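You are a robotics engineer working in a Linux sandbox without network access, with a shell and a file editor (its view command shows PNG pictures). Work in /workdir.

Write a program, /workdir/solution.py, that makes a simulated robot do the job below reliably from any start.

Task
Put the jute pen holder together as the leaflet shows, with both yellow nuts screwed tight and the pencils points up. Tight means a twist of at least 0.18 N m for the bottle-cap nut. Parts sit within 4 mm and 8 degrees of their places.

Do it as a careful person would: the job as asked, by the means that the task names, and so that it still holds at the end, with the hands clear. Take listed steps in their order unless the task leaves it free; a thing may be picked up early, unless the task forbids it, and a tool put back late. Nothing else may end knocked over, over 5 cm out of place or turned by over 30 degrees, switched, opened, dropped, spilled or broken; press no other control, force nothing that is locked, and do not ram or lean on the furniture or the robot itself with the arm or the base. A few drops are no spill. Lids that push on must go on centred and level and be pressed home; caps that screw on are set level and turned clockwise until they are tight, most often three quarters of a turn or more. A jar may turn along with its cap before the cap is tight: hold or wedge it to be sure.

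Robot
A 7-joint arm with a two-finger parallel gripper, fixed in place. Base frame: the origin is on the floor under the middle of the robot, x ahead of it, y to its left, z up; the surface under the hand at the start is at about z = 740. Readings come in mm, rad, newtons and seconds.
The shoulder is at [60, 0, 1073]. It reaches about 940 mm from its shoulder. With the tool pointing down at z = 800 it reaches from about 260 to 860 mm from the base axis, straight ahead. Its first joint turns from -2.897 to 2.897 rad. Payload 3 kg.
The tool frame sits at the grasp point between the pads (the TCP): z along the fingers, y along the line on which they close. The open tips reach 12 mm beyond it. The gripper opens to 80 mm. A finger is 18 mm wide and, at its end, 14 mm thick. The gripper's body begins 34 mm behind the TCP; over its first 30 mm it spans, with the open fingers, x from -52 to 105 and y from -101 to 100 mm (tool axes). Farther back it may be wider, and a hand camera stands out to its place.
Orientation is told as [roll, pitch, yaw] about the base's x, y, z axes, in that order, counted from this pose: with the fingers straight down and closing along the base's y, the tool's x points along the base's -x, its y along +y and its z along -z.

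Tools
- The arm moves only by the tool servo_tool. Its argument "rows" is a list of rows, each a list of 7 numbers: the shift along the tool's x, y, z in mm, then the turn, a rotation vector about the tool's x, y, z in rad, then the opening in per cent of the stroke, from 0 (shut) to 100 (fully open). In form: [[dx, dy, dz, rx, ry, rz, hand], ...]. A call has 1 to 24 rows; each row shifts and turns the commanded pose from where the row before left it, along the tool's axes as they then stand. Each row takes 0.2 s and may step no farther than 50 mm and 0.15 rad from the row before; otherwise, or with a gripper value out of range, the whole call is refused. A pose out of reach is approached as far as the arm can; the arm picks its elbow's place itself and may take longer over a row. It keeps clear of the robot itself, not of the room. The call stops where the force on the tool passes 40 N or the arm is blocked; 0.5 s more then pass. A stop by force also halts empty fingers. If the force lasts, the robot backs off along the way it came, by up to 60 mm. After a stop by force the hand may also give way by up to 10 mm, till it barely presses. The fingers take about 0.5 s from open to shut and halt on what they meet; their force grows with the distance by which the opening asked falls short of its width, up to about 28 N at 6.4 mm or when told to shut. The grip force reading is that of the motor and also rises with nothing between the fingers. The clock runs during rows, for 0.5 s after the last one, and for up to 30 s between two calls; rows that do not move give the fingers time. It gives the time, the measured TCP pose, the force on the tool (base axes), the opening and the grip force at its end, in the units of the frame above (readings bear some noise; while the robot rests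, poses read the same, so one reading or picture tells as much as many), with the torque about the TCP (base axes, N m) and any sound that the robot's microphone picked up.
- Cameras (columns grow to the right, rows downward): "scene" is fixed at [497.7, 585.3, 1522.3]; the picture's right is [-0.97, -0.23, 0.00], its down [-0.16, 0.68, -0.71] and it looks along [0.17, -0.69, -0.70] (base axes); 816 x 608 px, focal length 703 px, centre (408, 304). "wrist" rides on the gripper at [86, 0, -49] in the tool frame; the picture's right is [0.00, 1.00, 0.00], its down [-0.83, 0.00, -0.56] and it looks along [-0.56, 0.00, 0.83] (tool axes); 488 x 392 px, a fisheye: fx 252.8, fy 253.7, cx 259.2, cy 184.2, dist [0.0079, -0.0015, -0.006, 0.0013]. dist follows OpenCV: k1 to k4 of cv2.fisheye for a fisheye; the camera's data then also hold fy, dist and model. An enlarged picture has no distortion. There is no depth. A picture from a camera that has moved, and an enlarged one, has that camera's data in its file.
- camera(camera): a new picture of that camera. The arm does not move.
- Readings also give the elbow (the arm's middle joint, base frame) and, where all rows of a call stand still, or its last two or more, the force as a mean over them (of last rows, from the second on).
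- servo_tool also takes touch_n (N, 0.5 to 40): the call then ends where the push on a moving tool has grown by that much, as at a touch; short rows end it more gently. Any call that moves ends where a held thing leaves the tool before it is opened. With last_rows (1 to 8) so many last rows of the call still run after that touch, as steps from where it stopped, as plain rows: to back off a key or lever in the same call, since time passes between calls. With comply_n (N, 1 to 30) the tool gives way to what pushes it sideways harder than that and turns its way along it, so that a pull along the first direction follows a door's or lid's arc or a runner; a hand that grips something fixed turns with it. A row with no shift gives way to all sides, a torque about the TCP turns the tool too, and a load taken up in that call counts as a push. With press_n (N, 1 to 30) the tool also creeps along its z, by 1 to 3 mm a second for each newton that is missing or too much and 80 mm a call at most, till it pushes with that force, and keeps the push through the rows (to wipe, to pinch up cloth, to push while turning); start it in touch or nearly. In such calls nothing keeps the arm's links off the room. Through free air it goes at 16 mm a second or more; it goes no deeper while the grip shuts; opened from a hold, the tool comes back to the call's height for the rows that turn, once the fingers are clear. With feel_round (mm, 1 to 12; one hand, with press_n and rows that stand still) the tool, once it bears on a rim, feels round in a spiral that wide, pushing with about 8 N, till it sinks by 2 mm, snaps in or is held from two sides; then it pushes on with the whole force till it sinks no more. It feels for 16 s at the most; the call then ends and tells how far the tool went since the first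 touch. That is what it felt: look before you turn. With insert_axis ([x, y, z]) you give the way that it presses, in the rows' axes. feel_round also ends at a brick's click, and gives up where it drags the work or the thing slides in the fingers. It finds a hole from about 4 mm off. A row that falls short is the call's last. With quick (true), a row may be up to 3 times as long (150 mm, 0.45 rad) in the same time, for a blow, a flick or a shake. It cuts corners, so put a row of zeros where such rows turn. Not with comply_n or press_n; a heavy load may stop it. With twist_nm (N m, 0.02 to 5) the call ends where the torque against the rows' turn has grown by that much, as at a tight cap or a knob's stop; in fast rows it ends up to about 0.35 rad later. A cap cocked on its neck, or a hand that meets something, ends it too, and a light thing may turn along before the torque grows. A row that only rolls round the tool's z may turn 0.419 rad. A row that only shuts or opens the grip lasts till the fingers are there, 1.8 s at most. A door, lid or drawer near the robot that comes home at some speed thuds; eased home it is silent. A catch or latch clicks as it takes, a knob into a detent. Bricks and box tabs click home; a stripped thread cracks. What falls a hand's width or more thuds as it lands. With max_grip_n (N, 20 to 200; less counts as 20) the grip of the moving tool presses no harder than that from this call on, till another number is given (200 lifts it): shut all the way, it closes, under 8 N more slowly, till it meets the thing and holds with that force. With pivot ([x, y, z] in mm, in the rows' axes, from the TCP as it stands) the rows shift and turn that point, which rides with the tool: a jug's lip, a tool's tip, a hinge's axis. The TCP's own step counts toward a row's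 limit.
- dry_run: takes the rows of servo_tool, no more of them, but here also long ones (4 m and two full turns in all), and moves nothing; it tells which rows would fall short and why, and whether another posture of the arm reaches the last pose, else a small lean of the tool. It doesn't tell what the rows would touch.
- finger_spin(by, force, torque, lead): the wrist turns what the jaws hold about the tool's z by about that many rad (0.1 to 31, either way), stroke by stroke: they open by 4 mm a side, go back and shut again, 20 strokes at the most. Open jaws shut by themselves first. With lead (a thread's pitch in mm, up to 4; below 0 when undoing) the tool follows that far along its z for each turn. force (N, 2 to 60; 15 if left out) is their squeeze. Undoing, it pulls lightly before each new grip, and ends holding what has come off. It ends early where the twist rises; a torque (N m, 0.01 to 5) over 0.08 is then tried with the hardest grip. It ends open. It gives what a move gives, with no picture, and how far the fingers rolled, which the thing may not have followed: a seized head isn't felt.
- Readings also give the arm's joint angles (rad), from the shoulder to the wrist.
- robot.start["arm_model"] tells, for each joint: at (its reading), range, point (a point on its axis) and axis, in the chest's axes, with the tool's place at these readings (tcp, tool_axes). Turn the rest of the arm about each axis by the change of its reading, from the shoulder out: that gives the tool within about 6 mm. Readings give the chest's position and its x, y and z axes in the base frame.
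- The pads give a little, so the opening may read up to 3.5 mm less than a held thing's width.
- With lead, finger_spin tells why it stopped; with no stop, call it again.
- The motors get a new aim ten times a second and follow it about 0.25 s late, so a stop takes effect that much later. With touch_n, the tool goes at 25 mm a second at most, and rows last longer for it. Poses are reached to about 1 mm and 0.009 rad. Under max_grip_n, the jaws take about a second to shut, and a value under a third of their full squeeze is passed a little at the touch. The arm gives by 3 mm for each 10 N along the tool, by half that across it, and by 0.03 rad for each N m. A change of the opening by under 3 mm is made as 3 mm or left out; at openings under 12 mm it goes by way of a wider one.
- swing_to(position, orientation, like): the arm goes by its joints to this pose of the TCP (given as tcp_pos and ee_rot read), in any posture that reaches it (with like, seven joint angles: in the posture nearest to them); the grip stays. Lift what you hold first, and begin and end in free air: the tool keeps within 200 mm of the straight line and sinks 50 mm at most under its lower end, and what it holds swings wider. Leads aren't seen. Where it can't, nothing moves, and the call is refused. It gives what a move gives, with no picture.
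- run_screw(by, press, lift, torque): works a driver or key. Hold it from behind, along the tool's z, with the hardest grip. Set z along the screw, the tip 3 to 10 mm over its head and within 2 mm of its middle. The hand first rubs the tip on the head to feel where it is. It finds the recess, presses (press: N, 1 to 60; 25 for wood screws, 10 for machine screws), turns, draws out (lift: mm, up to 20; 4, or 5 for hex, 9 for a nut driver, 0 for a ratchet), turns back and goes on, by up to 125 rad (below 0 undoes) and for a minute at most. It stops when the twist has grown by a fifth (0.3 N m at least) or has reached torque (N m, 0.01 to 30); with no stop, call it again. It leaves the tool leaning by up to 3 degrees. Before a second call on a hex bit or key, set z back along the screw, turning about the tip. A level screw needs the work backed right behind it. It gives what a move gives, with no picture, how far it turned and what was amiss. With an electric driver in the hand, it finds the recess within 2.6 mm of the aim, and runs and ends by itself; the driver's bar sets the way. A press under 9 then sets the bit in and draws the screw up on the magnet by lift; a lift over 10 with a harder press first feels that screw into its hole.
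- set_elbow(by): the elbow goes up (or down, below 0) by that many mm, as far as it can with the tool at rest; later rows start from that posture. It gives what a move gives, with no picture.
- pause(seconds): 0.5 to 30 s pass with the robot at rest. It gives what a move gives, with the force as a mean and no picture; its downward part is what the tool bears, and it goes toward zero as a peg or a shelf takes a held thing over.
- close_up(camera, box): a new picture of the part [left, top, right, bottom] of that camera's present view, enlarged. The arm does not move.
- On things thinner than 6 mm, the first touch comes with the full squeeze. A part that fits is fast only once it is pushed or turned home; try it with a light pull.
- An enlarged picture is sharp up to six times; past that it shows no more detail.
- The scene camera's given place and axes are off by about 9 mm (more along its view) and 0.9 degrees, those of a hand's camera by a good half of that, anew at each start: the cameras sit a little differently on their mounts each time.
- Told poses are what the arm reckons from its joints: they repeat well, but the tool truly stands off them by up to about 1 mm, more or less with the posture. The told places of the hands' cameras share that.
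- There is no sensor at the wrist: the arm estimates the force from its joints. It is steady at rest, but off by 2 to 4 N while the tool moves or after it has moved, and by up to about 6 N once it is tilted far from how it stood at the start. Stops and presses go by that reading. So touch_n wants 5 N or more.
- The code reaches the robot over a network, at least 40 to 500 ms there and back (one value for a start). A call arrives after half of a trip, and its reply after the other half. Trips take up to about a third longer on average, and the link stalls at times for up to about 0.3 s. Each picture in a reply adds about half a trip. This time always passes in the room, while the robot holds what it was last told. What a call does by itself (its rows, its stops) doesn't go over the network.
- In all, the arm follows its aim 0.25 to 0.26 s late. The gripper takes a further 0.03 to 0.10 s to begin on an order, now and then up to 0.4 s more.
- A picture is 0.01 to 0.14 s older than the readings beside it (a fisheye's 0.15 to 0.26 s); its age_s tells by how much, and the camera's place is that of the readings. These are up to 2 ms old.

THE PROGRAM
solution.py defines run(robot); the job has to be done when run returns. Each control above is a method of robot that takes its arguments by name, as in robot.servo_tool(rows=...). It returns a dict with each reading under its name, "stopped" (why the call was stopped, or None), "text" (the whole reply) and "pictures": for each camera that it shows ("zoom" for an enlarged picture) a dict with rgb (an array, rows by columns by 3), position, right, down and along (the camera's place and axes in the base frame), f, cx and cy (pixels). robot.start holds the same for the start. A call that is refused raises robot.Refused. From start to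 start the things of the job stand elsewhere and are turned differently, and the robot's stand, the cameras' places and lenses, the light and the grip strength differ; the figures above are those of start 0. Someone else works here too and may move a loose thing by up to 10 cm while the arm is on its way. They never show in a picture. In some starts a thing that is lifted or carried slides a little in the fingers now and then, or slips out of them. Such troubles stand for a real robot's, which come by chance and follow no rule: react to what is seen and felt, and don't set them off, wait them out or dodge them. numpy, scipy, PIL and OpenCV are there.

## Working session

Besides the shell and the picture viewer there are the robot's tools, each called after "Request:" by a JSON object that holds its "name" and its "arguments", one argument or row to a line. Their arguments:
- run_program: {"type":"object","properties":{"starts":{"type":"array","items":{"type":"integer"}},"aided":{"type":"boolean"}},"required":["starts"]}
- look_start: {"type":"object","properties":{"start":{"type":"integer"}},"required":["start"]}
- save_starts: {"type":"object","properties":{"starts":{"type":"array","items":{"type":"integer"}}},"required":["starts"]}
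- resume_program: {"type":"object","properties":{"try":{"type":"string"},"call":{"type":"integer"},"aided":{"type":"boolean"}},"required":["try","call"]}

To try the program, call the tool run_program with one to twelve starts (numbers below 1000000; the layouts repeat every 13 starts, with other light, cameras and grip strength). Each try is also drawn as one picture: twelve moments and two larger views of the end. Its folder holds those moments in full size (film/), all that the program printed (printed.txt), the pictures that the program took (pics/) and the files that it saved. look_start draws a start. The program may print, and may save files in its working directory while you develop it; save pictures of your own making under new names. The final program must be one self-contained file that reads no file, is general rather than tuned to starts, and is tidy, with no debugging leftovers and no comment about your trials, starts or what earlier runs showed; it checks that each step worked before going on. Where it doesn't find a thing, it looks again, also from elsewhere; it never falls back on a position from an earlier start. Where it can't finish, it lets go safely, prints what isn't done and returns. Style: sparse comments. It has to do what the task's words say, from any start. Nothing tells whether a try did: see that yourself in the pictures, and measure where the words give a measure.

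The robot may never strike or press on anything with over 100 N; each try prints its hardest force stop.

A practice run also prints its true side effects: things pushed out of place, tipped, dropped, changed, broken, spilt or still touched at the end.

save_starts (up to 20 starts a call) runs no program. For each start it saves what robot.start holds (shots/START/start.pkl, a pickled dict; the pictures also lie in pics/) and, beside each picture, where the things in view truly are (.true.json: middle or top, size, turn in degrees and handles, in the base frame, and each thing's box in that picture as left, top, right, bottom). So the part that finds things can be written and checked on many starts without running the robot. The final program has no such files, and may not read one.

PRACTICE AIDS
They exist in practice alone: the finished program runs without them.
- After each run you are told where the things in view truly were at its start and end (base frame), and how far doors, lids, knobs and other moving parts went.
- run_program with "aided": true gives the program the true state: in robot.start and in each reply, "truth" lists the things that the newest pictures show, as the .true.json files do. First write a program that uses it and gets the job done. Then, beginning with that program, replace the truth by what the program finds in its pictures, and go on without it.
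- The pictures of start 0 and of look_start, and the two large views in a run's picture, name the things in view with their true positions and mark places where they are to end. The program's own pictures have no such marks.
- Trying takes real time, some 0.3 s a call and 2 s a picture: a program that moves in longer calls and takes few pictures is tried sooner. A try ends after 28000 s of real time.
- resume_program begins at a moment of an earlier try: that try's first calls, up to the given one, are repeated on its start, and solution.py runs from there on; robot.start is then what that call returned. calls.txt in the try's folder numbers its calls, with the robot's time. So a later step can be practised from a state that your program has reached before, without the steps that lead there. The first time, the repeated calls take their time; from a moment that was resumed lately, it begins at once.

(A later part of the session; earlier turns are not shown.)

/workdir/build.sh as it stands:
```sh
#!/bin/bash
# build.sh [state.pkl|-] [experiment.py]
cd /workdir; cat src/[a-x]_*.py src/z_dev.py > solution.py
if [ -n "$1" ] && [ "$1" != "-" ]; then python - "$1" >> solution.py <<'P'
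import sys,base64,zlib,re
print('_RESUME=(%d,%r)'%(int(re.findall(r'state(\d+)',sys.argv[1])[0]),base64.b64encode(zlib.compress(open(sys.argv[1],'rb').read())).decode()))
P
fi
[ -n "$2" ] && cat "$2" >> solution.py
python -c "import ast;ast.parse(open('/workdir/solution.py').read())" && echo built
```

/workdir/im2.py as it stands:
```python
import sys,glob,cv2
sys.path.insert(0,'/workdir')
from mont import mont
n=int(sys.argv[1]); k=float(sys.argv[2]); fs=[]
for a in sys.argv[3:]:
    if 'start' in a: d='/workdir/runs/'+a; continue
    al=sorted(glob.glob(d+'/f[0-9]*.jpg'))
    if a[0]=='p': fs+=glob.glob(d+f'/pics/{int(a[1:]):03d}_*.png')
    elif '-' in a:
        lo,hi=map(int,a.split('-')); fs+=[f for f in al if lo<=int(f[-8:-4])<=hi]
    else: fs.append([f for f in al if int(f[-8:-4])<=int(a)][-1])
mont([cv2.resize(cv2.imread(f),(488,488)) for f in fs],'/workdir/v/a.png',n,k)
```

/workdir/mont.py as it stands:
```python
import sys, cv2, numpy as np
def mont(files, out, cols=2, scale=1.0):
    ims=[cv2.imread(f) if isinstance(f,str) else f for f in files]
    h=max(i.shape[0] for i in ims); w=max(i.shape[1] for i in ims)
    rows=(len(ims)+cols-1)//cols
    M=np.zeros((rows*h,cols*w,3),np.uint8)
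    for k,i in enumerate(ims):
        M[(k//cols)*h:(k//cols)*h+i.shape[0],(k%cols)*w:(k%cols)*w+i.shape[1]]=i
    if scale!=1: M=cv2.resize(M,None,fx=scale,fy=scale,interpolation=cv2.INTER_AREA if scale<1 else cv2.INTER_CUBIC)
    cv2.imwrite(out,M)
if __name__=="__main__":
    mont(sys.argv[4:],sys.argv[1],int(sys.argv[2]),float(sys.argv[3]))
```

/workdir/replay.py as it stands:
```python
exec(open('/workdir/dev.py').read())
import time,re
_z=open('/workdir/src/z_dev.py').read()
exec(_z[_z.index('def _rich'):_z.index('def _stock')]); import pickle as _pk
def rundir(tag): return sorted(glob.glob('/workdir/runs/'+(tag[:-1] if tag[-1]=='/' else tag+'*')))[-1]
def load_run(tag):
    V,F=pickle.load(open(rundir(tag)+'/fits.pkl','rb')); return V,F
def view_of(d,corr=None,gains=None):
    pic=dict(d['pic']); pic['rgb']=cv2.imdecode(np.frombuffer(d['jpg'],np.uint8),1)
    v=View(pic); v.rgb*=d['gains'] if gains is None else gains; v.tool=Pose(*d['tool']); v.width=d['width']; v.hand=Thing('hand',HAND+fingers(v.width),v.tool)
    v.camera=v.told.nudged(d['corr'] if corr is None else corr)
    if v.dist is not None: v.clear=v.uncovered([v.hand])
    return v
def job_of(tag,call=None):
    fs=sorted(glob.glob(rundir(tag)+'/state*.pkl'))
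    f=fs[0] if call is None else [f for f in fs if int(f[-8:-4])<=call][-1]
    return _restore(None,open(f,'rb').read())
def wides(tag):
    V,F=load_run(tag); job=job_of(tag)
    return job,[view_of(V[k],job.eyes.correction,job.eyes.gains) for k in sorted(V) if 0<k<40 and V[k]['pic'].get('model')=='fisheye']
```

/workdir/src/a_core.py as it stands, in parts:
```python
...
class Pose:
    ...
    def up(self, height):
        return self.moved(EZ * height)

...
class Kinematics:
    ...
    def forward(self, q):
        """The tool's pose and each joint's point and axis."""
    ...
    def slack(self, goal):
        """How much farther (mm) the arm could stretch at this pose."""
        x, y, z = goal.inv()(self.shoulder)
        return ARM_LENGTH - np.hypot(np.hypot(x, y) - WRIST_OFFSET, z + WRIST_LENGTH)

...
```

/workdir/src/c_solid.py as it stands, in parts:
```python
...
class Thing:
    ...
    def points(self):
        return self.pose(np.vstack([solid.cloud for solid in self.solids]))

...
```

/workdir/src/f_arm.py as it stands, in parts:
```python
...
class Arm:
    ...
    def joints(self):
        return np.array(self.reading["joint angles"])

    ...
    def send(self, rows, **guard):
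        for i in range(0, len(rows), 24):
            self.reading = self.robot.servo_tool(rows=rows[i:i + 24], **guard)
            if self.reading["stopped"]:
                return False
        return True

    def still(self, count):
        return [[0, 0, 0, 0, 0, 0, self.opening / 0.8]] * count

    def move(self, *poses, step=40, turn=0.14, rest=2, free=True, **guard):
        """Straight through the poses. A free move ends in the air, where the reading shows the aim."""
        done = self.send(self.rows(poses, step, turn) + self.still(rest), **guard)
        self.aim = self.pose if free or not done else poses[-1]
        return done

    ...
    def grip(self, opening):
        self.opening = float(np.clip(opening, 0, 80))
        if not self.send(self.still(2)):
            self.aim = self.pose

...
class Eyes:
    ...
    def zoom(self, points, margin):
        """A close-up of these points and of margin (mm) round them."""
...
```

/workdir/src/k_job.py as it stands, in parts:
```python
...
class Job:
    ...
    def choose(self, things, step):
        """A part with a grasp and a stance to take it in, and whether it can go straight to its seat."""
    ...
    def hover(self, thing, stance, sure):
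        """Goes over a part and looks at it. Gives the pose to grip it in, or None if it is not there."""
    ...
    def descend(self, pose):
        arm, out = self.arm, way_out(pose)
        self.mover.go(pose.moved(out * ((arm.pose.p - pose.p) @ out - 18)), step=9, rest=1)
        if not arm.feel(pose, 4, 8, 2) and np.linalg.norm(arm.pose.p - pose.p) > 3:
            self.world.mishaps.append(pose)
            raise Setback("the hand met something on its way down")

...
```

View /workdir/v/a.png

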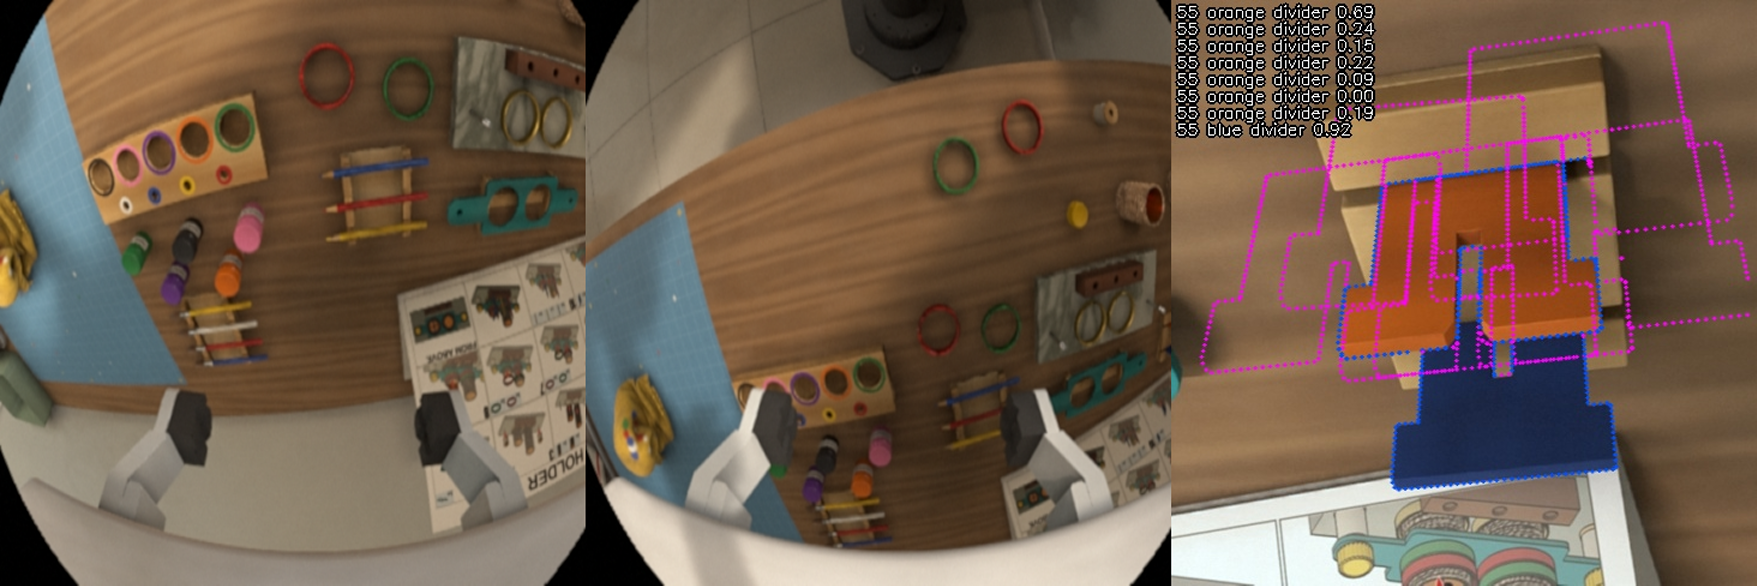

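View /workdir/runs/019_start51/film.png

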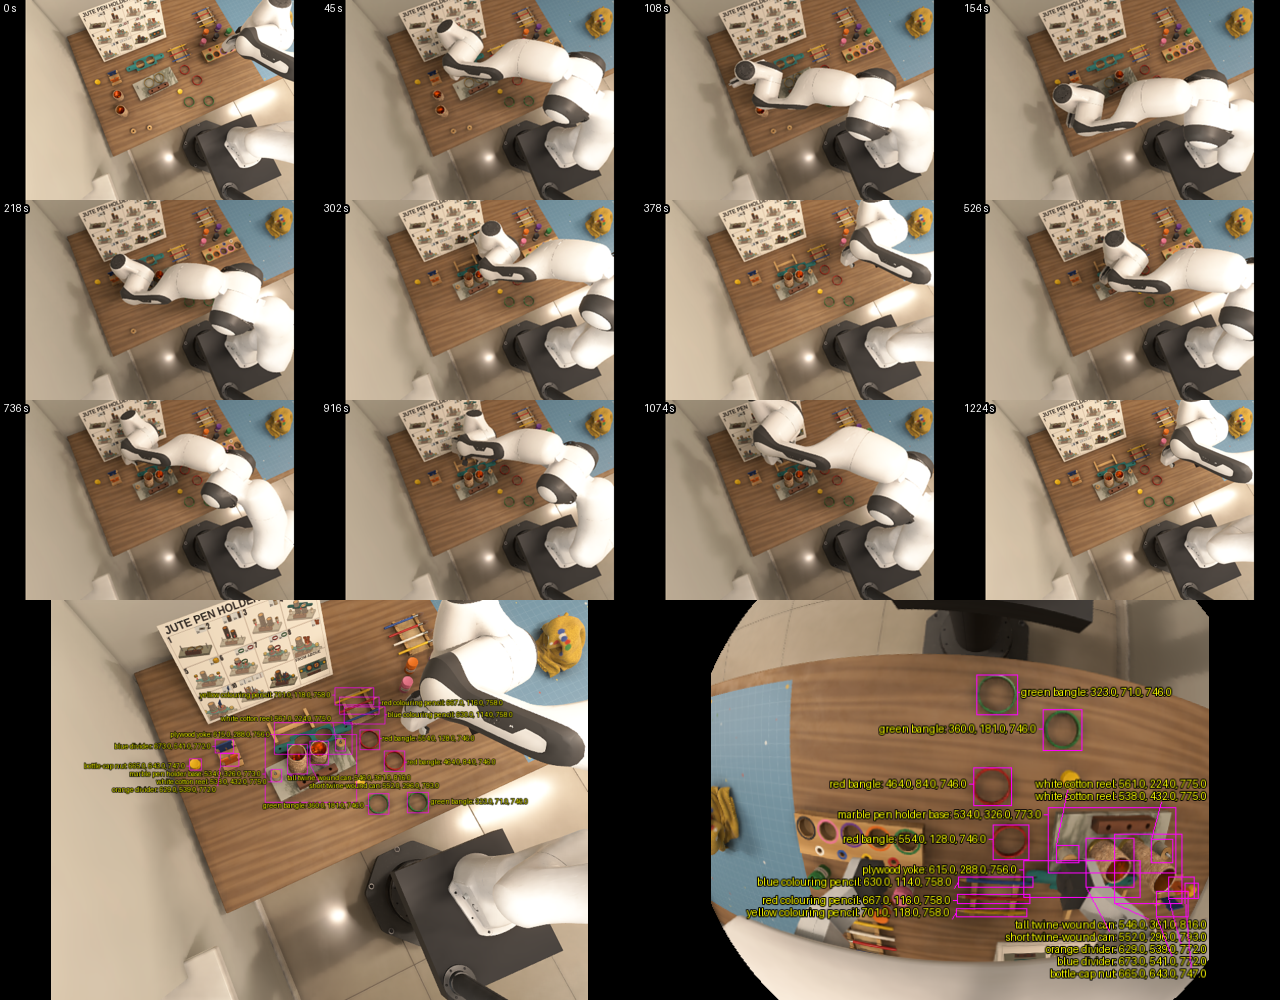

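```bash
cd /workdir; awk '{c=substr($0,2,4)+0} c>=158 && c<=211' runs/019_start51/log.txt | cut -c1-260 | head -50; sed -n 160,174p runs/019_start51/calls.txt; ls runs/019_start51/f01[7-9]* runs/019_start51/f02[0-4]*; python - <<'E'
import glob
print([f.split('/')[-1] for f in sorted(glob.glob('/workdir/runs/019_start51/pics/*.png')) if 185<int(f.split('/')[-1][:3])<300])
E
```

```text
[ 158  281.0]     fit reel           sh 0.93 d [ 0.56  0.81 -0.16] deg [-0.9  0.5  0. ] 0.1s
[ 158  281.0]         truth err [-0.1   1.22 -0.28] tilt 0 mine 1.0
[ 158  281.0]   traced True
[ 158  281.0] === STEP fit the yoke [ 0. 16. 52.]
[ 158  281.0] STATE yoke
[ 158  281.0]   plan c2.6+0.3 w32 at [79.  0.  4.] tilt -0 pick hd 177 roll 0 op 46 rm 5.5 slack 122
[ 163  289.0]     fit yoke           sh 0.84 d [-1.79 -0.39  0.45] deg [ 0. -0.  0.] 0.2s
[ 163  289.0]         truth err [-0.11  0.83  0.82] tilt 0 mine 0.0
[ 165  293.6]       move ok err [0.42 0.33 0.02] mrad [-1.  2. -3.] F [-0.6, 0.0, 1.6] touch
[ 166  295.0]       grip (18,) -> 31.1 24.5 F [-0.4, -0.1, 2.2]
[ 168  297.9]   taken width 31.1
[ 168  297.9]   put seat [ 0. 16. 52.] c0.9 hd -180 op 40 rm 5.9 lift 0
[ 170  301.2]   stopped: the held thing left the tool; the commanded pose is now the measured one F [-0.4, -0.6, -0.1] T [0.08, -0.07, 0.0]
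[ 171  302.2] !!! SETBACK the yoke slipped out
[ 172  303.6]       grip (40,) -> 40.0 0.1 F [-0.8, -0.3, 0.4]
[ 172  303.6] === STEP fit the yoke [ 0. 16. 52.]
[ 172  303.6] STATE yoke
[ 173  303.6]     fit yoke           sh 0.00 d [0.52 0.05 1.36] deg [-0.  -0.1  0. ] 0.2s
[ 177  309.4]     fit yoke           sh 0.03 d [ 0.21 -0.02  3.5 ] deg [-0.4 -0.2  0.5] 0.2s
[ 181  315.2]     fit yoke           sh 0.00 d [ 0.01  0.17 -1.23] deg [ 0.3  0.1 -0. ] 0.2s
[ 181  315.2]   SEARCH yoke [567.03 331.3  915.64]
[ 185  321.0]     fit yoke           sh 0.32 d [ 0.76 -0.91 -0.  ] deg [ 0.   0.  -0.9] 0.1s
[ 185  321.0]         truth err [-2.21 -0.12  2.38] tilt 22 mine 0.0
[ 185  321.0]     fit yoke           sh 0.17 d [ 0.1  -0.84 -0.  ] deg [-0.   0.   2.3] 0.1s
[ 185  321.0]     fit yoke           sh 0.15 d [-0.88  1.71 -0.  ] deg [-0.   0.  -1.2] 0.1s
[ 185  321.0]     fit yoke           sh 0.14 d [-1.37 -0.79 -0.  ] deg [-0.   0.   0.3] 0.1s
[ 185  321.0]     fit yoke           sh 0.13 d [-1.98 -0.99 -0.  ] deg [-0.   0.   2.8] 0.1s
[ 185  321.0]     fit yoke           sh 0.32 d [ 2.32 -1.59  0.  ] deg [-0.   0.  -0.9] 0.1s
[ 185  321.0]         truth err [  1.86  -0.79 -13.62] tilt 22 mine 0.0
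[ 185  321.0]     fit yoke           sh 0.20 d [ 0.45 -0.29  0.  ] deg [-0.   0.   1.2] 0.1s
[ 185  321.0]     fit yoke           sh 0.15 d [0.13 2.57 0.  ] deg [-0. -0. -3.] 0.1s
[ 185  321.0]     fit yoke           sh 0.19 d [ 1.64 -1.86  0.  ] deg [-0.   0.  -0.3] 0.1s
[ 185  321.0]     fit yoke           sh 0.13 d [-1.48 -1.1   0.  ] deg [-0.   0.   0.2] 0.1s
[ 185  321.0]     candidates yoke [(0.98, [617, 287, 742]), (0.95, [613, 288, 758]), (0.5, [605, 351, 742]), (0.44, [600, 350, 758]), (0.41, [636, 349, 742])] TRUTH [([615.0, 288.0, 756.0], -91.0, 22)]
[ 187  326.6]     fit yoke           sh 0.36 d [-1.32  1.58  0.95] deg [-0.  -0.  -0.1] 0.2s
[ 187  326.6]         truth err [  0.54   0.79 -12.67] tilt 22 mine 0.0
[ 187  326.6]     fit yoke           sh 0.01 d [-13.01   0.63   0.04] deg [-0.  -0.   2.2] 0.2s
[ 187  326.6]     fit yoke           sh 0.19 d [-14.16 -12.95   0.12] deg [-0.   0.  -0.5] 0.2s
[ 187  326.6]     fit yoke           sh 0.32 d [ 12.96 -15.77   0.65] deg [ 0. -0. -0.] 0.2s
[ 187  326.6]     fit yoke           sh 0.02 d [14.18  1.26 -0.03] deg [-0.  -0.   2.9] 0.2s
[ 187  326.6]     fit yoke           sh 0.19 d [10.3  14.23 -0.05] deg [ 0.   0.  -0.1] 0.2s
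[ 187  326.6]     fit yoke           sh 0.23 d [-15.25  14.43   0.3 ] deg [ 0.  -0.  -0.1] 0.2s
[ 187  326.6]     fit yoke           sh 0.26 d [ 3.15  0.1  -0.07] deg [ 0.  -0.  -0.4] 0.2s
[ 187  326.6]         truth err [ 0.94 -0.02  2.3 ] tilt 22 mine 0.0
[ 187  326.6]     fit yoke           sh 0.02 d [-14.46  -2.93   0.06] deg [ 0.   0.  -2.9] 0.2s
[ 187  326.6]         truth err [11.32 -3.04  2.44] tilt 22 mine 0.0
[ 187  326.6]     fit yoke           sh 0.13 d [-10.47  -4.75  -0.22] deg [ 0.  -0.  -0.4] 0.2s
[ 187  326.6]     fit yoke           sh 0.11 d [11.17 -7.03 -0.02] deg [0.  0.  1.8] 0.2s
[ 187  326.6]     fit yoke           sh 0.03 d [11.43 -2.79 -0.05] deg [ 0.   0.  -0.5] 0.2s
[ 187  326.6]     fit yoke           sh 0.11 d [11.1  14.29  0.01] deg [ 0.   0.  -1.8] 0.2s
160 286.4 s swing_to
161 287.4 s servo_tool
162 289.0 s servo_tool
163 289.2 s close_up
164 291.2 s servo_tool
165 293.6 s servo_tool
166 295.0 s servo_tool
167 296.3 s servo_tool
168 297.9 s servo_tool
169 299.4 s servo_tool
170 301.2 s swing_to
171 302.2 s servo_tool
172 303.6 s servo_tool
173 303.9 s close_up
174 307.0 s swing_to
runs/019_start51/f0173.jpg
runs/019_start51/f0177.jpg
runs/019_start51/f0181.jpg
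runs/019_start51/f0185.jpg
runs/019_start51/f0187.jpg
runs/019_start51/f0189.jpg
runs/019_start51/f0212.jpg
runs/019_start51/f0216.jpg
runs/019_start51/f0220.jpg
runs/019_start51/f0224.jpg
runs/019_start51/f0228.jpg
runs/019_start51/f0230.jpg
runs/019_start51/f0234.jpg
runs/019_start51/f0240.jpg
runs/019_start51/f0242.jpg
['186_zoom.png', '192_zoom.png', '203_zoom.png', '207_zoom.png', '211_zoom.png', '216_wrist.png', '218_zoom.png', '220_zoom.png', '223_wrist.png', '227_wrist.png', '231_wrist.png', '236_wrist.png', '240_wrist.png', '245_wrist.png', '246_zoom.png', '250_zoom.png', '254_zoom.png', '259_wrist.png', '263_zoom.png', '265_zoom.png', '270_zoom.png', '272_wrist.png', '276_zoom.png', '279_zoom.png', '283_wrist.png', '287_zoom.png', '292_wrist.png', '296_wrist.png']
```

```bash
cd /workdir; python im2.py 3 1.2 019_start51 p216 p218 p263
```

```text
(no output)
```

View /workdir/v/a.png

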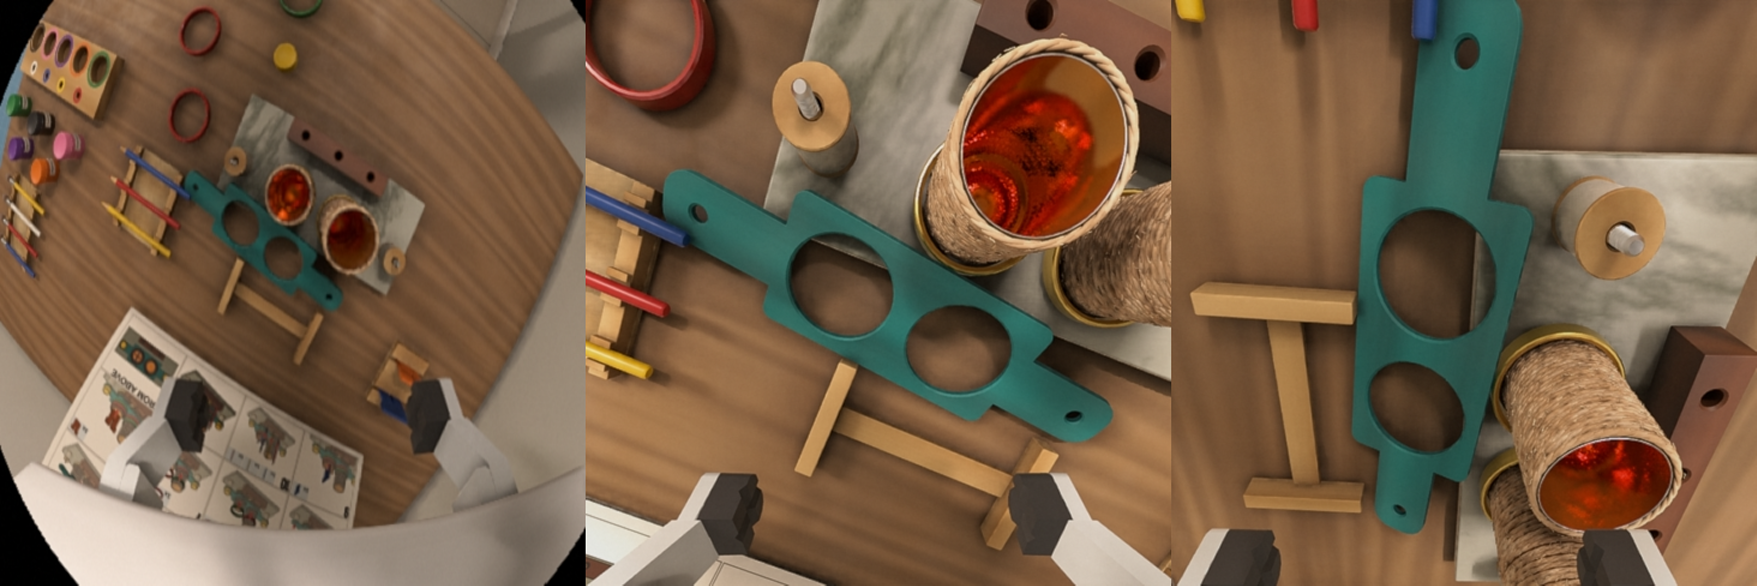

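```bash
cd /workdir; for f in runs/01[3-9]*/log.txt; do grep -H -B6 "slipped out\|has slid\|left the tool" $f | grep "grip (\|slipped\|slid\|left the tool\|taken" | cut -c6-150; done
```

```text
019_start43/log.txt-[ 484  862.2]       grip (46,) -> 58.2 42.9 F [0.4, -0.2, 0.4]
019_start43/log.txt:[ 485  863.6] !!! SETBACK the green bangle slipped out
019_start44/log.txt-[  68  113.1]       grip (36,) -> 36.4 8.8 F [-1.2, 0.7, 2.0]
019_start44/log.txt:[  69  113.6]   stopped: stopped in row 1: the held thing left the tool; the commanded pose is now the measured one F [-0.7, 
019_start44/log.txt:[  69  113.6] !!! SETBACK the short can slipped out
019_start44/log.txt:[ 110  169.8]   stopped: stopped in row 2: the held thing left the tool; the commanded pose is now the measured one F [-0.8, 
019_start45/log.txt-[ 398  681.1]       grip (46,) -> 58.6 29.2 F [-0.2, 0.8, 0.3]
019_start45/log.txt-[ 400  683.8]   taken width 58.3
019_start45/log.txt:[ 403  688.4]   stopped: stopped in row 1: the held thing left the tool; the commanded pose is now the measured one F [-2.0, 
019_start45/log.txt:[ 403  688.4] !!! SETBACK the green bangle slipped out
019_start46/log.txt-[  68  110.3]       grip (36,) -> 35.9 10.5 F [0.9, -0.1, -0.7]
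019_start46/log.txt:[  69  110.7]   stopped: stopped in row 1: the held thing left the tool; the commanded pose is now the measured one F [0.9, 0
019_start46/log.txt:[  93  141.8]   stopped: stopped in row 2: the held thing left the tool; the commanded pose is now the measured one F [-0.1, 
019_start48/log.txt:[  66  113.9]   stopped: stopped in row 2: the held thing left the tool; the commanded pose is now the measured one F [-0.3, 
019_start48/log.txt:[  92  149.2]   stopped: stopped in row 2: the held thing left the tool; the commanded pose is now the measured one F [-0.4, 
019_start51/log.txt-[ 166  295.0]       grip (18,) -> 31.1 24.5 F [-0.4, -0.1, 2.2]
019_start51/log.txt-[ 168  297.9]   taken width 31.1
019_start51/log.txt:[ 170  301.2]   stopped: the held thing left the tool; the commanded pose is now the measured one F [-0.4, -0.6, -0.1] T [0.0
019_start51/log.txt:[ 171  302.2] !!! SETBACK the yoke slipped out
```

```bash
cd /workdir; python an.py 019_start41 019_start47 019_start48 019_start49 | cut -c1-330; grep -h SEARCH runs/01[89]*/log.txt | wc -l
```

```text
##### 019_start41

   0 short can      c0.0+0.0 t-0 rm25.0 sl 288: 99 |put c0.0 rm20.4 l0: 95 b82 96 b86 90 > low18.0 95 True
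  77 tall can       c0.0+0.1 t-0 rm25.0 sl 59: 97 |put c0.0 rm25.0 l0: 96 b84 95 b79 92 > low17.9 96 True
 103 reel           c0.3+0.1 t18 rm8.7 sl 63: 94 |put c2.5 rm7.8 l0: 66 b46 73 b62 71 > low18.1 90 True
 129 reel           STOPOVER c6.0+7.2 t32 rm5.4 sl 9: 89 |put c0.0 rm25.0 l0: 82 low-0.1
 149 reel           c0.1+0.0 t10 rm25.0 sl 180: 88 |put c2.1 rm9.0 l0: 82 b88 89 b72 87 > low18.3 94 True
 176 yoke           c3.2+0.3 t8 rm4.2 sl 107: 84 |put c0.3 rm11.0 l0: 73 b72 78 t94(e1.6) 77 > 79 s21 81 > 81 b79 70 > low52.4 69 True
 213 nut            c0.0+0.0 t-0 rm25.0 sl 322: 100 |put c0.0 rm5.6 l0: 96 b87 94 b53 91 > low60.0 93 True
 236 TIGHTEN        91 0.01 0.02 -0.03 -0.01 -0.10 -0.04 0.14 0.35 89 <tight after 1120>
 285 nut            c0.1+0.0 t-10 rm12.7 sl 250: 100 |put c0.1 rm7.0 l0: 96 b86 91 b95 STOP-2 81 > low59.4 88 True
 310 TIGHTEN        86 -0.03 0.03 0.05 -0.03 0.03 0.06 0.00 -0.05 0.13 0.14 0.13 0.12 0.38 90 <tight after 1560>
 387 red bangle     c0.1+0.1 t-10 rm15.9 sl 295: 91 |put c6.0 rm3.8 l36: 77 b94 63 t96 69 > low94.0 28 True
 414 green bangle   c0.1+0.0 t-10 rm18.3 sl 406: 0 <SEARCH green bangle [406.86  -5.98 745.69]> 86 89 False
 428 green bangle   c0.1+0.0 t-10 rm25.0 sl 396: 90 |put c0.4 rm3.6 l0: 76 b76 45 s92 59 > low56.5 37(e2.2) True
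 452 green bangle   c0.1+0.0 t-10 rm25.0 sl 334: 87 |put c4.3 rm4.2 l24: 78 b95 74 t92 72 > low92.8 40 True
 479 red bangle     c0.3+0.0 t18 rm25.0 sl 355: 88 |put c0.1 rm6.4 l0: 46 b90 57 s89 59(e3.2) > STOP2 low70.0 73 True
 506 orange divider c0.6+0.5 t10 rm13.4 sl 40: 97 |put c0.3 rm3.2 l0: 85 b80 94 s94 92 > low48.4 95(e3.3) True
 533 blue divider   c0.9+0.9 t-30 rm21.6 sl 42: 96 |put c0.6 rm4.6 l0: 88 b60 92 o93(e1.9) 75 > 65 o80(e1.6) 45 > STOP3 low49.6 43 True
 567 red pencil     c0.2+10.4 t62 rm2.4 sl 172: 92 |put c1.7 rm21.7 l0: 81 b79 68 b70 72 > STOP3 low22.1 88 True
 593 yellow pencil  c0.2+3.8 t62 rm2.4 sl 138: 91 |put c0.1 rm10.1 l0: 93 b65 90 b80 86 > STOP3 low21.5 93 True
 621 blue pencil    c0.2+9.7 t62 rm2.5 sl 208: 96 |put c0.1 rm9.7 l0: 89 b61 93 b64 79 > STOP2 low21.1 84 True
##### 019_start47

   0 short can      c0.0+0.1 t-0 rm10.5 sl 82: 95 |put c0.0 rm23.1 l0: 97 b87 99 b86 97 > low18.3 98 True
  82 tall can       c0.0+0.1 t-0 rm11.2 sl 273: 96 |put c0.0 rm23.8 l0: 97 b86 97 b86 97 > low18.3 95 True
 108 reel           c0.1+0.0 t-10 rm7.2 sl 401: 86 |put c2.1 rm8.5 l0: 82 b73 83 b95 90 > STOP29 STOP34 low18.4 98 True
 136 reel           c0.4+0.9 t-20 rm9.3 sl 58: 89 |put c2.2 rm9.4 l0: 83 b81 80 b97 81 > STOP1 low18.0 97 True
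 163 yoke           c3.1+0.4 t-0 rm5.5 sl 114: 83(e1.6) |put c1.0 rm5.8 l0: 71(e2.8) b62 75(e2.2) t94 74 79(e2.3) t91 80 > 77 s95 80 > 81 b78 65 > STOP1 low52.0 74 True
 206 nut            c0.0+0.0 t-0 rm11.6 sl 342: 100 |put c0.0 rm3.3 l0: 93 b89 93 b75 STOP-1 83 > low60.3 97 True
 232 TIGHTEN        93 -0.01 -0.02 0.02 -0.08 -0.10 0.01 -0.07 -0.02 0.35 0.37 96 <tight after 1400>
 290 nut            c0.1+0.0 t-10 rm25.0 sl 269: 100 |put c0.1 rm7.5 l0: 89 b83 99 b99 90 > STOP1 low59.9 99 True
 316 TIGHTEN        95 -0.07 0.11 0.01 0.03 -0.03 0.01 0.02 0.02 0.14 0.07 0.16 0.44 98 <tight after 1440>
 387 red bangle     c0.1+0.0 t-10 rm25.0 sl 279: 87 |put c5.6 rm4.4 l36: 81 b87 75 t98 72 > low93.0 47 True
 414 green bangle   c0.1+0.0 t-10 rm25.0 sl 383: 86 |put c0.3 rm4.1 l0: 84 b82 74 s89 61 > low57.4 39 True
 441 green bangle   c0.1+0.0 t-10 rm25.0 sl 248: 92 |put c4.6 rm3.7 l24: 81 b92 70 t99 83 > low93.2 69 True
 468 red bangle     c0.1+0.3 t-10 rm20.2 sl 207: 82 |put c0.3 rm6.5 l0: 73 b84 61 s87 55 > low69.4 45 True
 495 orange divider c0.5+0.3 t-0 rm11.1 sl 96: 96 |put c0.3 rm4.8 l0: 95 b72 97 s96 96 > low47.8 86(e4.6) 92 True
 527 blue divider   c0.4+0.7 t-20 rm25.0 sl 118: 100 |put c0.5 rm5.5 l0: 91 b67 91 o91 77 > 69 o92 55 > low47.5 44 True
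 559 red pencil     c0.0+10.7 t54 rm1.9 sl 105: 98 |put c0.4 rm6.8 l0: 75 b59 81 b75 83 > STOP2 low21.4 95(e1.9) True
 586 yellow pencil  c0.4+9.5 t70 rm2.7 sl 94: 93 |put c0.1 rm13.4 l0: 82(e2.1) b56 82(e1.7) b82 84 > STOP2 low20.9 90 True
 613 blue pencil    c0.2+9.5 t62 rm2.7 sl 151: 97 |put c0.1 rm14.1 l0: 88 b62 86(e1.6) b62 75(e1.9) > STOP2 low21.4 87 True
##### 019_start48

   0 short can      c0.0+0.0 t-0 rm25.0 sl 160: 98 <stopped: stopped in row 2: the held thing left the tool; the commanded> |put c0.0 rm24.6 l0: 97 b81 95 b81 92 > low18.2 95 True
  84 tall can       c0.1+0.1 t10 rm25.0 sl 58: 97 <stopped: stopped in row 2: the held thing left the tool; the commanded> |put c0.0 rm22.6 l0: 95 b77 97 b83 90 > low18.0 95 True
 110 reel           c0.3+0.0 t18 rm25.0 sl 104: 93 |put c2.3 rm10.6 l0: 79 b75 85 b73 80 > low17.9 84 True
 136 reel           STOPOVER c5.6+9.1 t25 rm4.9 sl 4: 91 |put c0.0 rm19.0 l0: 92 low-0.0
 156 reel           c0.1+0.0 t10 rm17.0 sl 162: 89 |put c2.1 rm8.5 l0: 87 b84 87 b69 85 > STOP1 low18.0 96 True
 180 yoke           c2.6+0.4 t-0 rm5.5 sl 70: 82 |put c0.8 rm6.1 l0: 84 b71 75 t76 73 > 66 s100 75 > 76 b80 63 > low52.1 67 True
 217 nut            c0.0+0.0 t-0 rm25.0 sl 410: 100 |put c0.0 rm3.6 l0: 90 b81 91 b71 84 > low60.0 91 True
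 243 TIGHTEN        91 0.01 0.02 -0.03 0.04 0.08 0.10 0.01 0.14 0.25 91 <tight after 1260>
 296 nut            c0.1+0.0 t-10 rm25.0 sl 330: 100 |put c0.1 rm7.4 l0: 97 b93 97 b99 92 > low59.5 94 True
 321 TIGHTEN        91 0.03 0.00 0.01 0.01 0.07 -0.02 0.04 0.02 0.14 0.05 0.10 0.03 0.01 0.15 0.23 99 <tight after 1800>
 406 red bangle     c0.1+0.0 t-10 rm25.0 sl 315: 91 |put c6.2 rm3.5 l36: 67 b79 65 t97 54 > low93.1 37 True
 433 green bangle   c0.1+0.0 t-10 rm25.0 sl 404: 96 |put c0.3 rm3.8 l0: 71 b79 51 s92 51 > low56.6 30 True
 460 green bangle   c0.1+0.3 t-10 rm24.0 sl 213: 83 |put c4.7 rm3.5 l24: 75 b81 70 t95 60 > low93.2 59 True
 487 red bangle     c0.1+0.0 t-10 rm24.6 sl 261: 82 |put c0.3 rm6.6 l0: 69 b77 40 s89 48 > low68.5 34 True
 514 orange divider c0.8+1.8 t18 rm13.0 sl 15: 90(e1.8) |put c0.4 rm3.0 l0: 89(e2.3) b72 93 s95 97(e2.0) > low47.5 83(e3.6) True
 541 blue divider   c1.4+2.0 t-38 rm25.0 sl 16: 96 |put c0.5 rm4.3 l0: 90 b65 86 o84 68 > 55 o67 47 > low48.6 30 True
 575 red pencil     c0.0+11.1 t54 rm1.6 sl 121: 98 |put c0.9 rm6.2 l0: 86 b68 74 b81 79 > STOP2 low20.6 90 True
 602 yellow pencil  c0.4+9.6 t70 rm2.8 sl 93: 98 |put c0.1 rm13.1 l0: 89 b67 96(e2.0) b68 87(e2.2) > low20.2 80(e2.5) True
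 629 blue pencil    c0.2+9.7 t62 rm2.5 sl 162: 94 |put c0.1 rm14.8 l0: 87 b76 72 b73 77 > low20.6 80 True
##### 019_start49

   0 short can      c0.0+0.0 t-0 rm25.0 sl 87: 94 |put c0.0 rm24.5 l0: 95 b80 89 b81 88 > low18.7 95 True
  84 tall can       c1.0+0.3 t32 rm21.7 sl 41: 97 |put c0.0 rm19.3 l0: 91 b79 91 b79 88 > low18.7 94 True
 107 reel           c0.1+0.0 t-10 rm25.0 sl 317: 85 |put c2.5 rm8.5 l0: 90 b81 83 b100 82 > low18.2 96 True
 133 reel           c0.3+0.2 t18 rm19.2 sl 51: 95 |put c2.1 rm10.3 l0: 78 b78 83 b69 83 > low19.0 91 True
 160 yoke           c4.2+2.4 t8 rm5.9 sl 13: 83 |put c0.3 rm14.0 l0: 75 b68 78 t98 75 > 74 s98 77 > 77 b74 64 > low52.9 67 True
 197 nut            c0.0+0.0 t-0 rm15.7 sl 145: 100 |put c0.1 rm6.4 l0: 100 b85 95 b38 STOP-1 94 > low60.3 97 True
 223 TIGHTEN        95 0.03 -0.02 0.01 0.00 0.02 -0.02 0.03 0.46 0.14 98 <tight after 1260>
 276 nut            c0.3+0.6 t18 rm6.0 sl 37: 98 |put c0.3 rm7.5 l0: 82 b72 79 b52 STOP-0 56 > low60.7 88 True
 302 TIGHTEN        96 0.04 0.00 0.05 -0.01 0.01 -0.01 0.04 0.01 0.02 0.18 0.01 0.22 0.47 97 <tight after 1170>
 378 red bangle     c0.1+0.0 t-10 rm25.0 sl 308: 91 |put c6.6 rm2.6 l34: 78 b89 68 t98 64 > low90.1 50 True
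 405 green bangle   c0.1+0.0 t-10 rm17.9 sl 231: 87 |put c0.3 rm4.3 l0: 75 b88 69 s91 54 > low57.2 36(e4.1) True
 432 green bangle   c0.1+0.0 t-10 rm18.6 sl 174: 89 |put c4.3 rm4.3 l24: 82 b92 74 t99 69 > low93.6 67 True
 459 red bangle     c0.1+0.0 t-10 rm25.0 sl 242: 86 |put c0.3 rm7.0 l0: 71 b86 60 s88 52 > low69.4 35 True
 486 orange divider c2.7+1.7 t47 rm10.0 sl 16: 99(e1.8) |put c0.6 rm3.0 l2: 88 b91 84(e1.7) s98 86(e1.9) > low50.0 93 True
 513 blue divider   c1.4+2.2 t-38 rm25.0 sl 15: 99 |put c0.5 rm4.3 l0: 90 b75 92 o98 79 > 56 o87 38 > STOP3 low49.9 45 True
 548 red pencil     c0.4+10.6 t70 rm3.1 sl 28: 97 |put c1.1 rm5.5 l0: 80 b68 84 b71 94 > STOP2 low21.4 98 True
 574 yellow pencil  c0.4+13.6 t70 rm0.6 sl 13: 99 STOP2 |put c0.1 rm13.8 l0: 82 b61 80 b70 87 > STOP3 low21.7 87 True
 600 blue pencil    c0.2+9.6 t62 rm2.8 sl 58: 93 |put c0.1 rm14.2 l0: 87 b60 87 b56 80 > STOP3 low21.9 87 True
25
```

```bash
cd /workdir; grep -h "grip (36,) -> " runs/01[89]*/log.txt | grep -v " T " | cut -c15-50 | awk '{printf "%s/%s ",$4,$5}'; echo; cat > exp3.py <<'E'

def _experiment(job):
    self = job; arm = job.arm; step = job.left[0]
    things = [thing for thing in self.world.loose if thing.kind == step.kind]
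    thing, grasp, stance, direct = self.choose(things, step)
    pose = self.hover(thing, stance, self.scout.sure)
    self.descend(pose)
    def say(tag): print(tag, arm.width, arm.reading["grasp_force"], arm.reading["stopped"])
    for w in (52, 48, 44.5, 41, 37.5, 34):
        arm.grip(w); say(w)
        arm.send(arm.still(2)); say("   ")
        if w in (52, 41, 34): self.eyes.zoom(thing.points()[::20], 22)
    for w in (44, 42, 40, 38, 36):
        arm.grip(64)
        arm.grip(w); say(f"direct {w}")
        ok = arm.move(pose.up(15), step=7, rest=0, free=False); say(f"   up {ok}")
        self.eyes.zoom(thing.points()[::20], 22)
        arm.move(pose, step=5); say("   down")
    arm.grip(64)
E
./build.sh runs/019_start44/state0061.pkl exp3.py
```

```text
38.1/7.1 37.5/5.7 49.4/28.0 37.0/6.1 36.2/6.0 38.2/7.9 37.9/7.5 49.4/25.9 49.2/25.8 37.7/5.8 37.4/4.5 49.6/27.2 38.2/4.9 37.7/5.0 38.4/6.5 37.2/6.4 49.2/24.6 38.6/7.1 37.7/7.4 49.1/25.8 37.4/7.1 37.1/6.3 49.3/42.9 49.1/42.8 36.4/8.8 36.7/4.7 37.7/4.0 49.4/29.8 38.1/6.9 38.1/5.7 48.3/28.9 35.9/10.5 35.3/7.4 49.3/30.7 37.2/6.7 37.7/4.8 49.4/33.1 32.7/19.6 32.1/16.3 49.5/29.1 37.7/6.5 37.1/6.6 49.1/44.5 37.9/7.3 37.7/4.9 38.3/5.7 37.6/5.5 
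built
```

Request:
{"name": "resume_program", "arguments": {
  "try": "019_start44",
  "call": 61
}}

```text
start 44: the program ran to its end; ended at 154 s after 47 calls; force stops 0; side effects: none; picture: runs/021_start44/film.png
truly, at the start (base frame, mm): marble pen holder base middle [603.0, -232.0, 773.0], turned -136.0 degrees; tall twine-wound can middle [848.0, -15.0, 798.0], turned -98.0 degrees; short twine-wound can middle [656.0, 87.0, 775.0], turned -57.0 degrees; white cotton reel middle [949.0, -65.0, 757.0], turned -70.0 degrees; white cotton reel middle [612.0, -93.0, 757.0], turned 159.0 degrees; plywood yoke middle [737.0, -311.0, 758.0], turned -135.0 degrees; red bangle middle [277.0, -283.0, 746.0], turned -78.0 degrees; green bangle middle [418.0, -378.0, 746.0], turned -87.0 degrees; green bangle middle [411.0, -197.0, 746.0], turned 157.0 degrees; red bangle middle [636.0, -410.0, 746.0], turned 23.0 degrees; orange divider middle [857.0, -141.0, 772.0], turned -135.0 degrees; blue divider middle [888.0, -172.0, 772.0], turned -135.0 degrees; red colouring pencil middle [565.0, -449.0, 758.0], turned 135.0 degrees; yellow colouring pencil middle [589.0, -473.0, 758.0], turned -45.0 degrees; blue colouring pencil middle [538.0, -422.0, 758.0], turned -45.0 degrees; bottle-cap nut middle [704.0, 13.0, 747.0], turned -31.0 degrees
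truly, at the end (base frame, mm): marble pen holder base middle [603.0, -232.0, 773.0], turned -136.0 degrees; tall twine-wound can middle [848.0, -15.0, 798.0], turned -98.0 degrees; short twine-wound can middle [657.0, 87.0, 775.0], turned -58.0 degrees; white cotton reel middle [949.0, -65.0, 757.0], turned -70.0 degrees; white cotton reel middle [612.0, -93.0, 757.0], turned 159.0 degrees; plywood yoke middle [737.0, -311.0, 758.0], turned -135.0 degrees; red bangle middle [277.0, -283.0, 746.0], turned -78.0 degrees; green bangle middle [418.0, -378.0, 746.0], turned -87.0 degrees; green bangle middle [411.0, -197.0, 746.0], turned 157.0 degrees; red bangle middle [636.0, -410.0, 746.0], turned 23.0 degrees; orange divider middle [857.0, -141.0, 772.0], turned -135.0 degrees; blue divider middle [888.0, -172.0, 772.0], turned -135.0 degrees; red colouring pencil middle [565.0, -449.0, 758.0], turned 135.0 degrees; yellow colouring pencil middle [589.0, -473.0, 758.0], turned -45.0 degrees; blue colouring pencil middle [538.0, -422.0, 758.0], turned -45.0 degrees; bottle-cap nut middle [704.0, 13.0, 747.0], turned -31.0 degrees
52 52.4 0.1 None
    52.4 0.0 None
48 47.1 1.4 None
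    46.9 0.9 None
44.5 44.5 0.2 stopped in row 2: the held thing left the tool; the commanded pose is now the measured one
    44.9 1.7 None
41 41.9 1.8 stopped in row 2: the held thing left the tool; the commanded pose is now the measured one
    41.3 3.2 None
37.5 38.0 7.0 None
    37.8 0.5 stopped in row 1: the held thing left the tool; the commanded pose is now the measured one
34 36.0 9.3 None
    36.0 9.6 None
direct 44 44.7 2.0 None
   up True 44.6 1.9 None
   down 44.6 2.3 None
direct 42 42.6 2.5 None
   up True 42.6 2.7 None
   down 42.6 3.1 None
direct 40 41.0 4.5 None
   up True 41.0 4.4 None
   down 41.0 4.0 None
direct 38 39.1 6.1 None
   up True 39.0 5.7 None
   down 39.0 5.6 None
direct 36 37.2 7.1 None
   up True 37.2 7.9 None
   down 37.2 7.0 None
calls 108 clock 154.2 left 18 setbacks 0
```

```bash
cd /workdir; cp -r src src_bak4; cat > x1.py <<'E'
exec(open('replay.py').read())
np.set_printoptions(precision=2,suppress=True,linewidth=200)
job=job_of('019_start50/',209); k=job.arm.kin
for q4 in (0.45,0.47,0.6,0.8,2.8,2.85,2.9,2.95,3.0,3.04):
    p,pts,_=k.forward([0,0,0,q4,0,1,0]); print(q4,np.linalg.norm(pts[4]-pts[0]),k.slack(p))
for r in sorted(glob.glob('runs/019_*')):
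    for f in sorted(glob.glob(r+'/state*.pkl')):
        j=job_of(r[5:]+'/',int(f[-8:-4])); 
        if abs(j.arm.joints[2])>1.2 or j.arm.joints[3]>2.9: print(f,j.arm.joints)
E
python x1.py; grep -h "move ok err" runs/019*/log.txt | grep -v " T \[" | python -c "
import sys,re,numpy as np
E=[]
for l in sys.stdin:
    v=[float(x) for x in re.findall(r'-?\d+\.?\d*',l.split('err')[1].split('F')[0])]
    if np.linalg.norm(v[:3])>3: print(l.strip()[:150])
"
```

```text
0.45 719.2556654688408 -0.04135828254015905
0.47 719.2810904250808 -0.06503341275924868
0.6 717.7085454114094 1.5184433024857071
0.8 709.4272828805421 9.814949263520134
2.8 289.45732930766513 429.8240615478848
2.85 273.3739512003751 445.90677548288414
2.9 257.18931418860313 462.09085357366297
2.95 240.92755522411426 478.35220002523835
3.0 224.61699449937723 494.6625426432222
3.04 211.55607277187747 507.72346670654736
runs/019_start41/state0593.pkl [ 1.97  1.12 -1.29  2.23 -0.11  0.24  1.59]
runs/019_start42/state0680.pkl [ 2.29  1.13 -1.31  2.24 -0.04  0.38  1.63]
runs/019_start44/state0607.pkl [-1.74  1.02  1.44  2.44 -2.39  0.99  1.79]
runs/019_start45/state0544.pkl [ 2.2   1.13 -1.28  2.28 -0.1  -0.07  1.46]
runs/019_start46/state0590.pkl [ 2.15  1.11 -1.3   2.28 -0.17  0.07  1.57]
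runs/019_start46/state0617.pkl [ 2.23  1.13 -1.32  2.28 -0.04  0.39  1.62]
runs/019_start50/state0219.pkl [-2.52  0.79  2.03  3.03 -0.9   0.98  0.59]
runs/019_start50/state0221.pkl [-2.47  1.16  2.15  2.96 -0.82  1.4   0.65]
[ 213  321.6]       move ok err [ 0.31  0.21 81.15] mrad [ 3. -4.  1.] F [1.5, 0.4, -0.7]
[ 215  322.5]       move ok err [-1.55  0.47 18.  ] mrad [ 1. -6.  1.] F [1.2, 0.5, -0.7]
[ 217  324.1]       move ok err [ -1.55   0.47 126.38] mrad [ 1. -6.  1.] F [1.3, 0.5, -0.6] touch
[ 221  329.2]       move ok err [ -1.55   0.07 126.11] mrad [ 1. -6.  1.] F [1.0, -0.1, -1.1]
```

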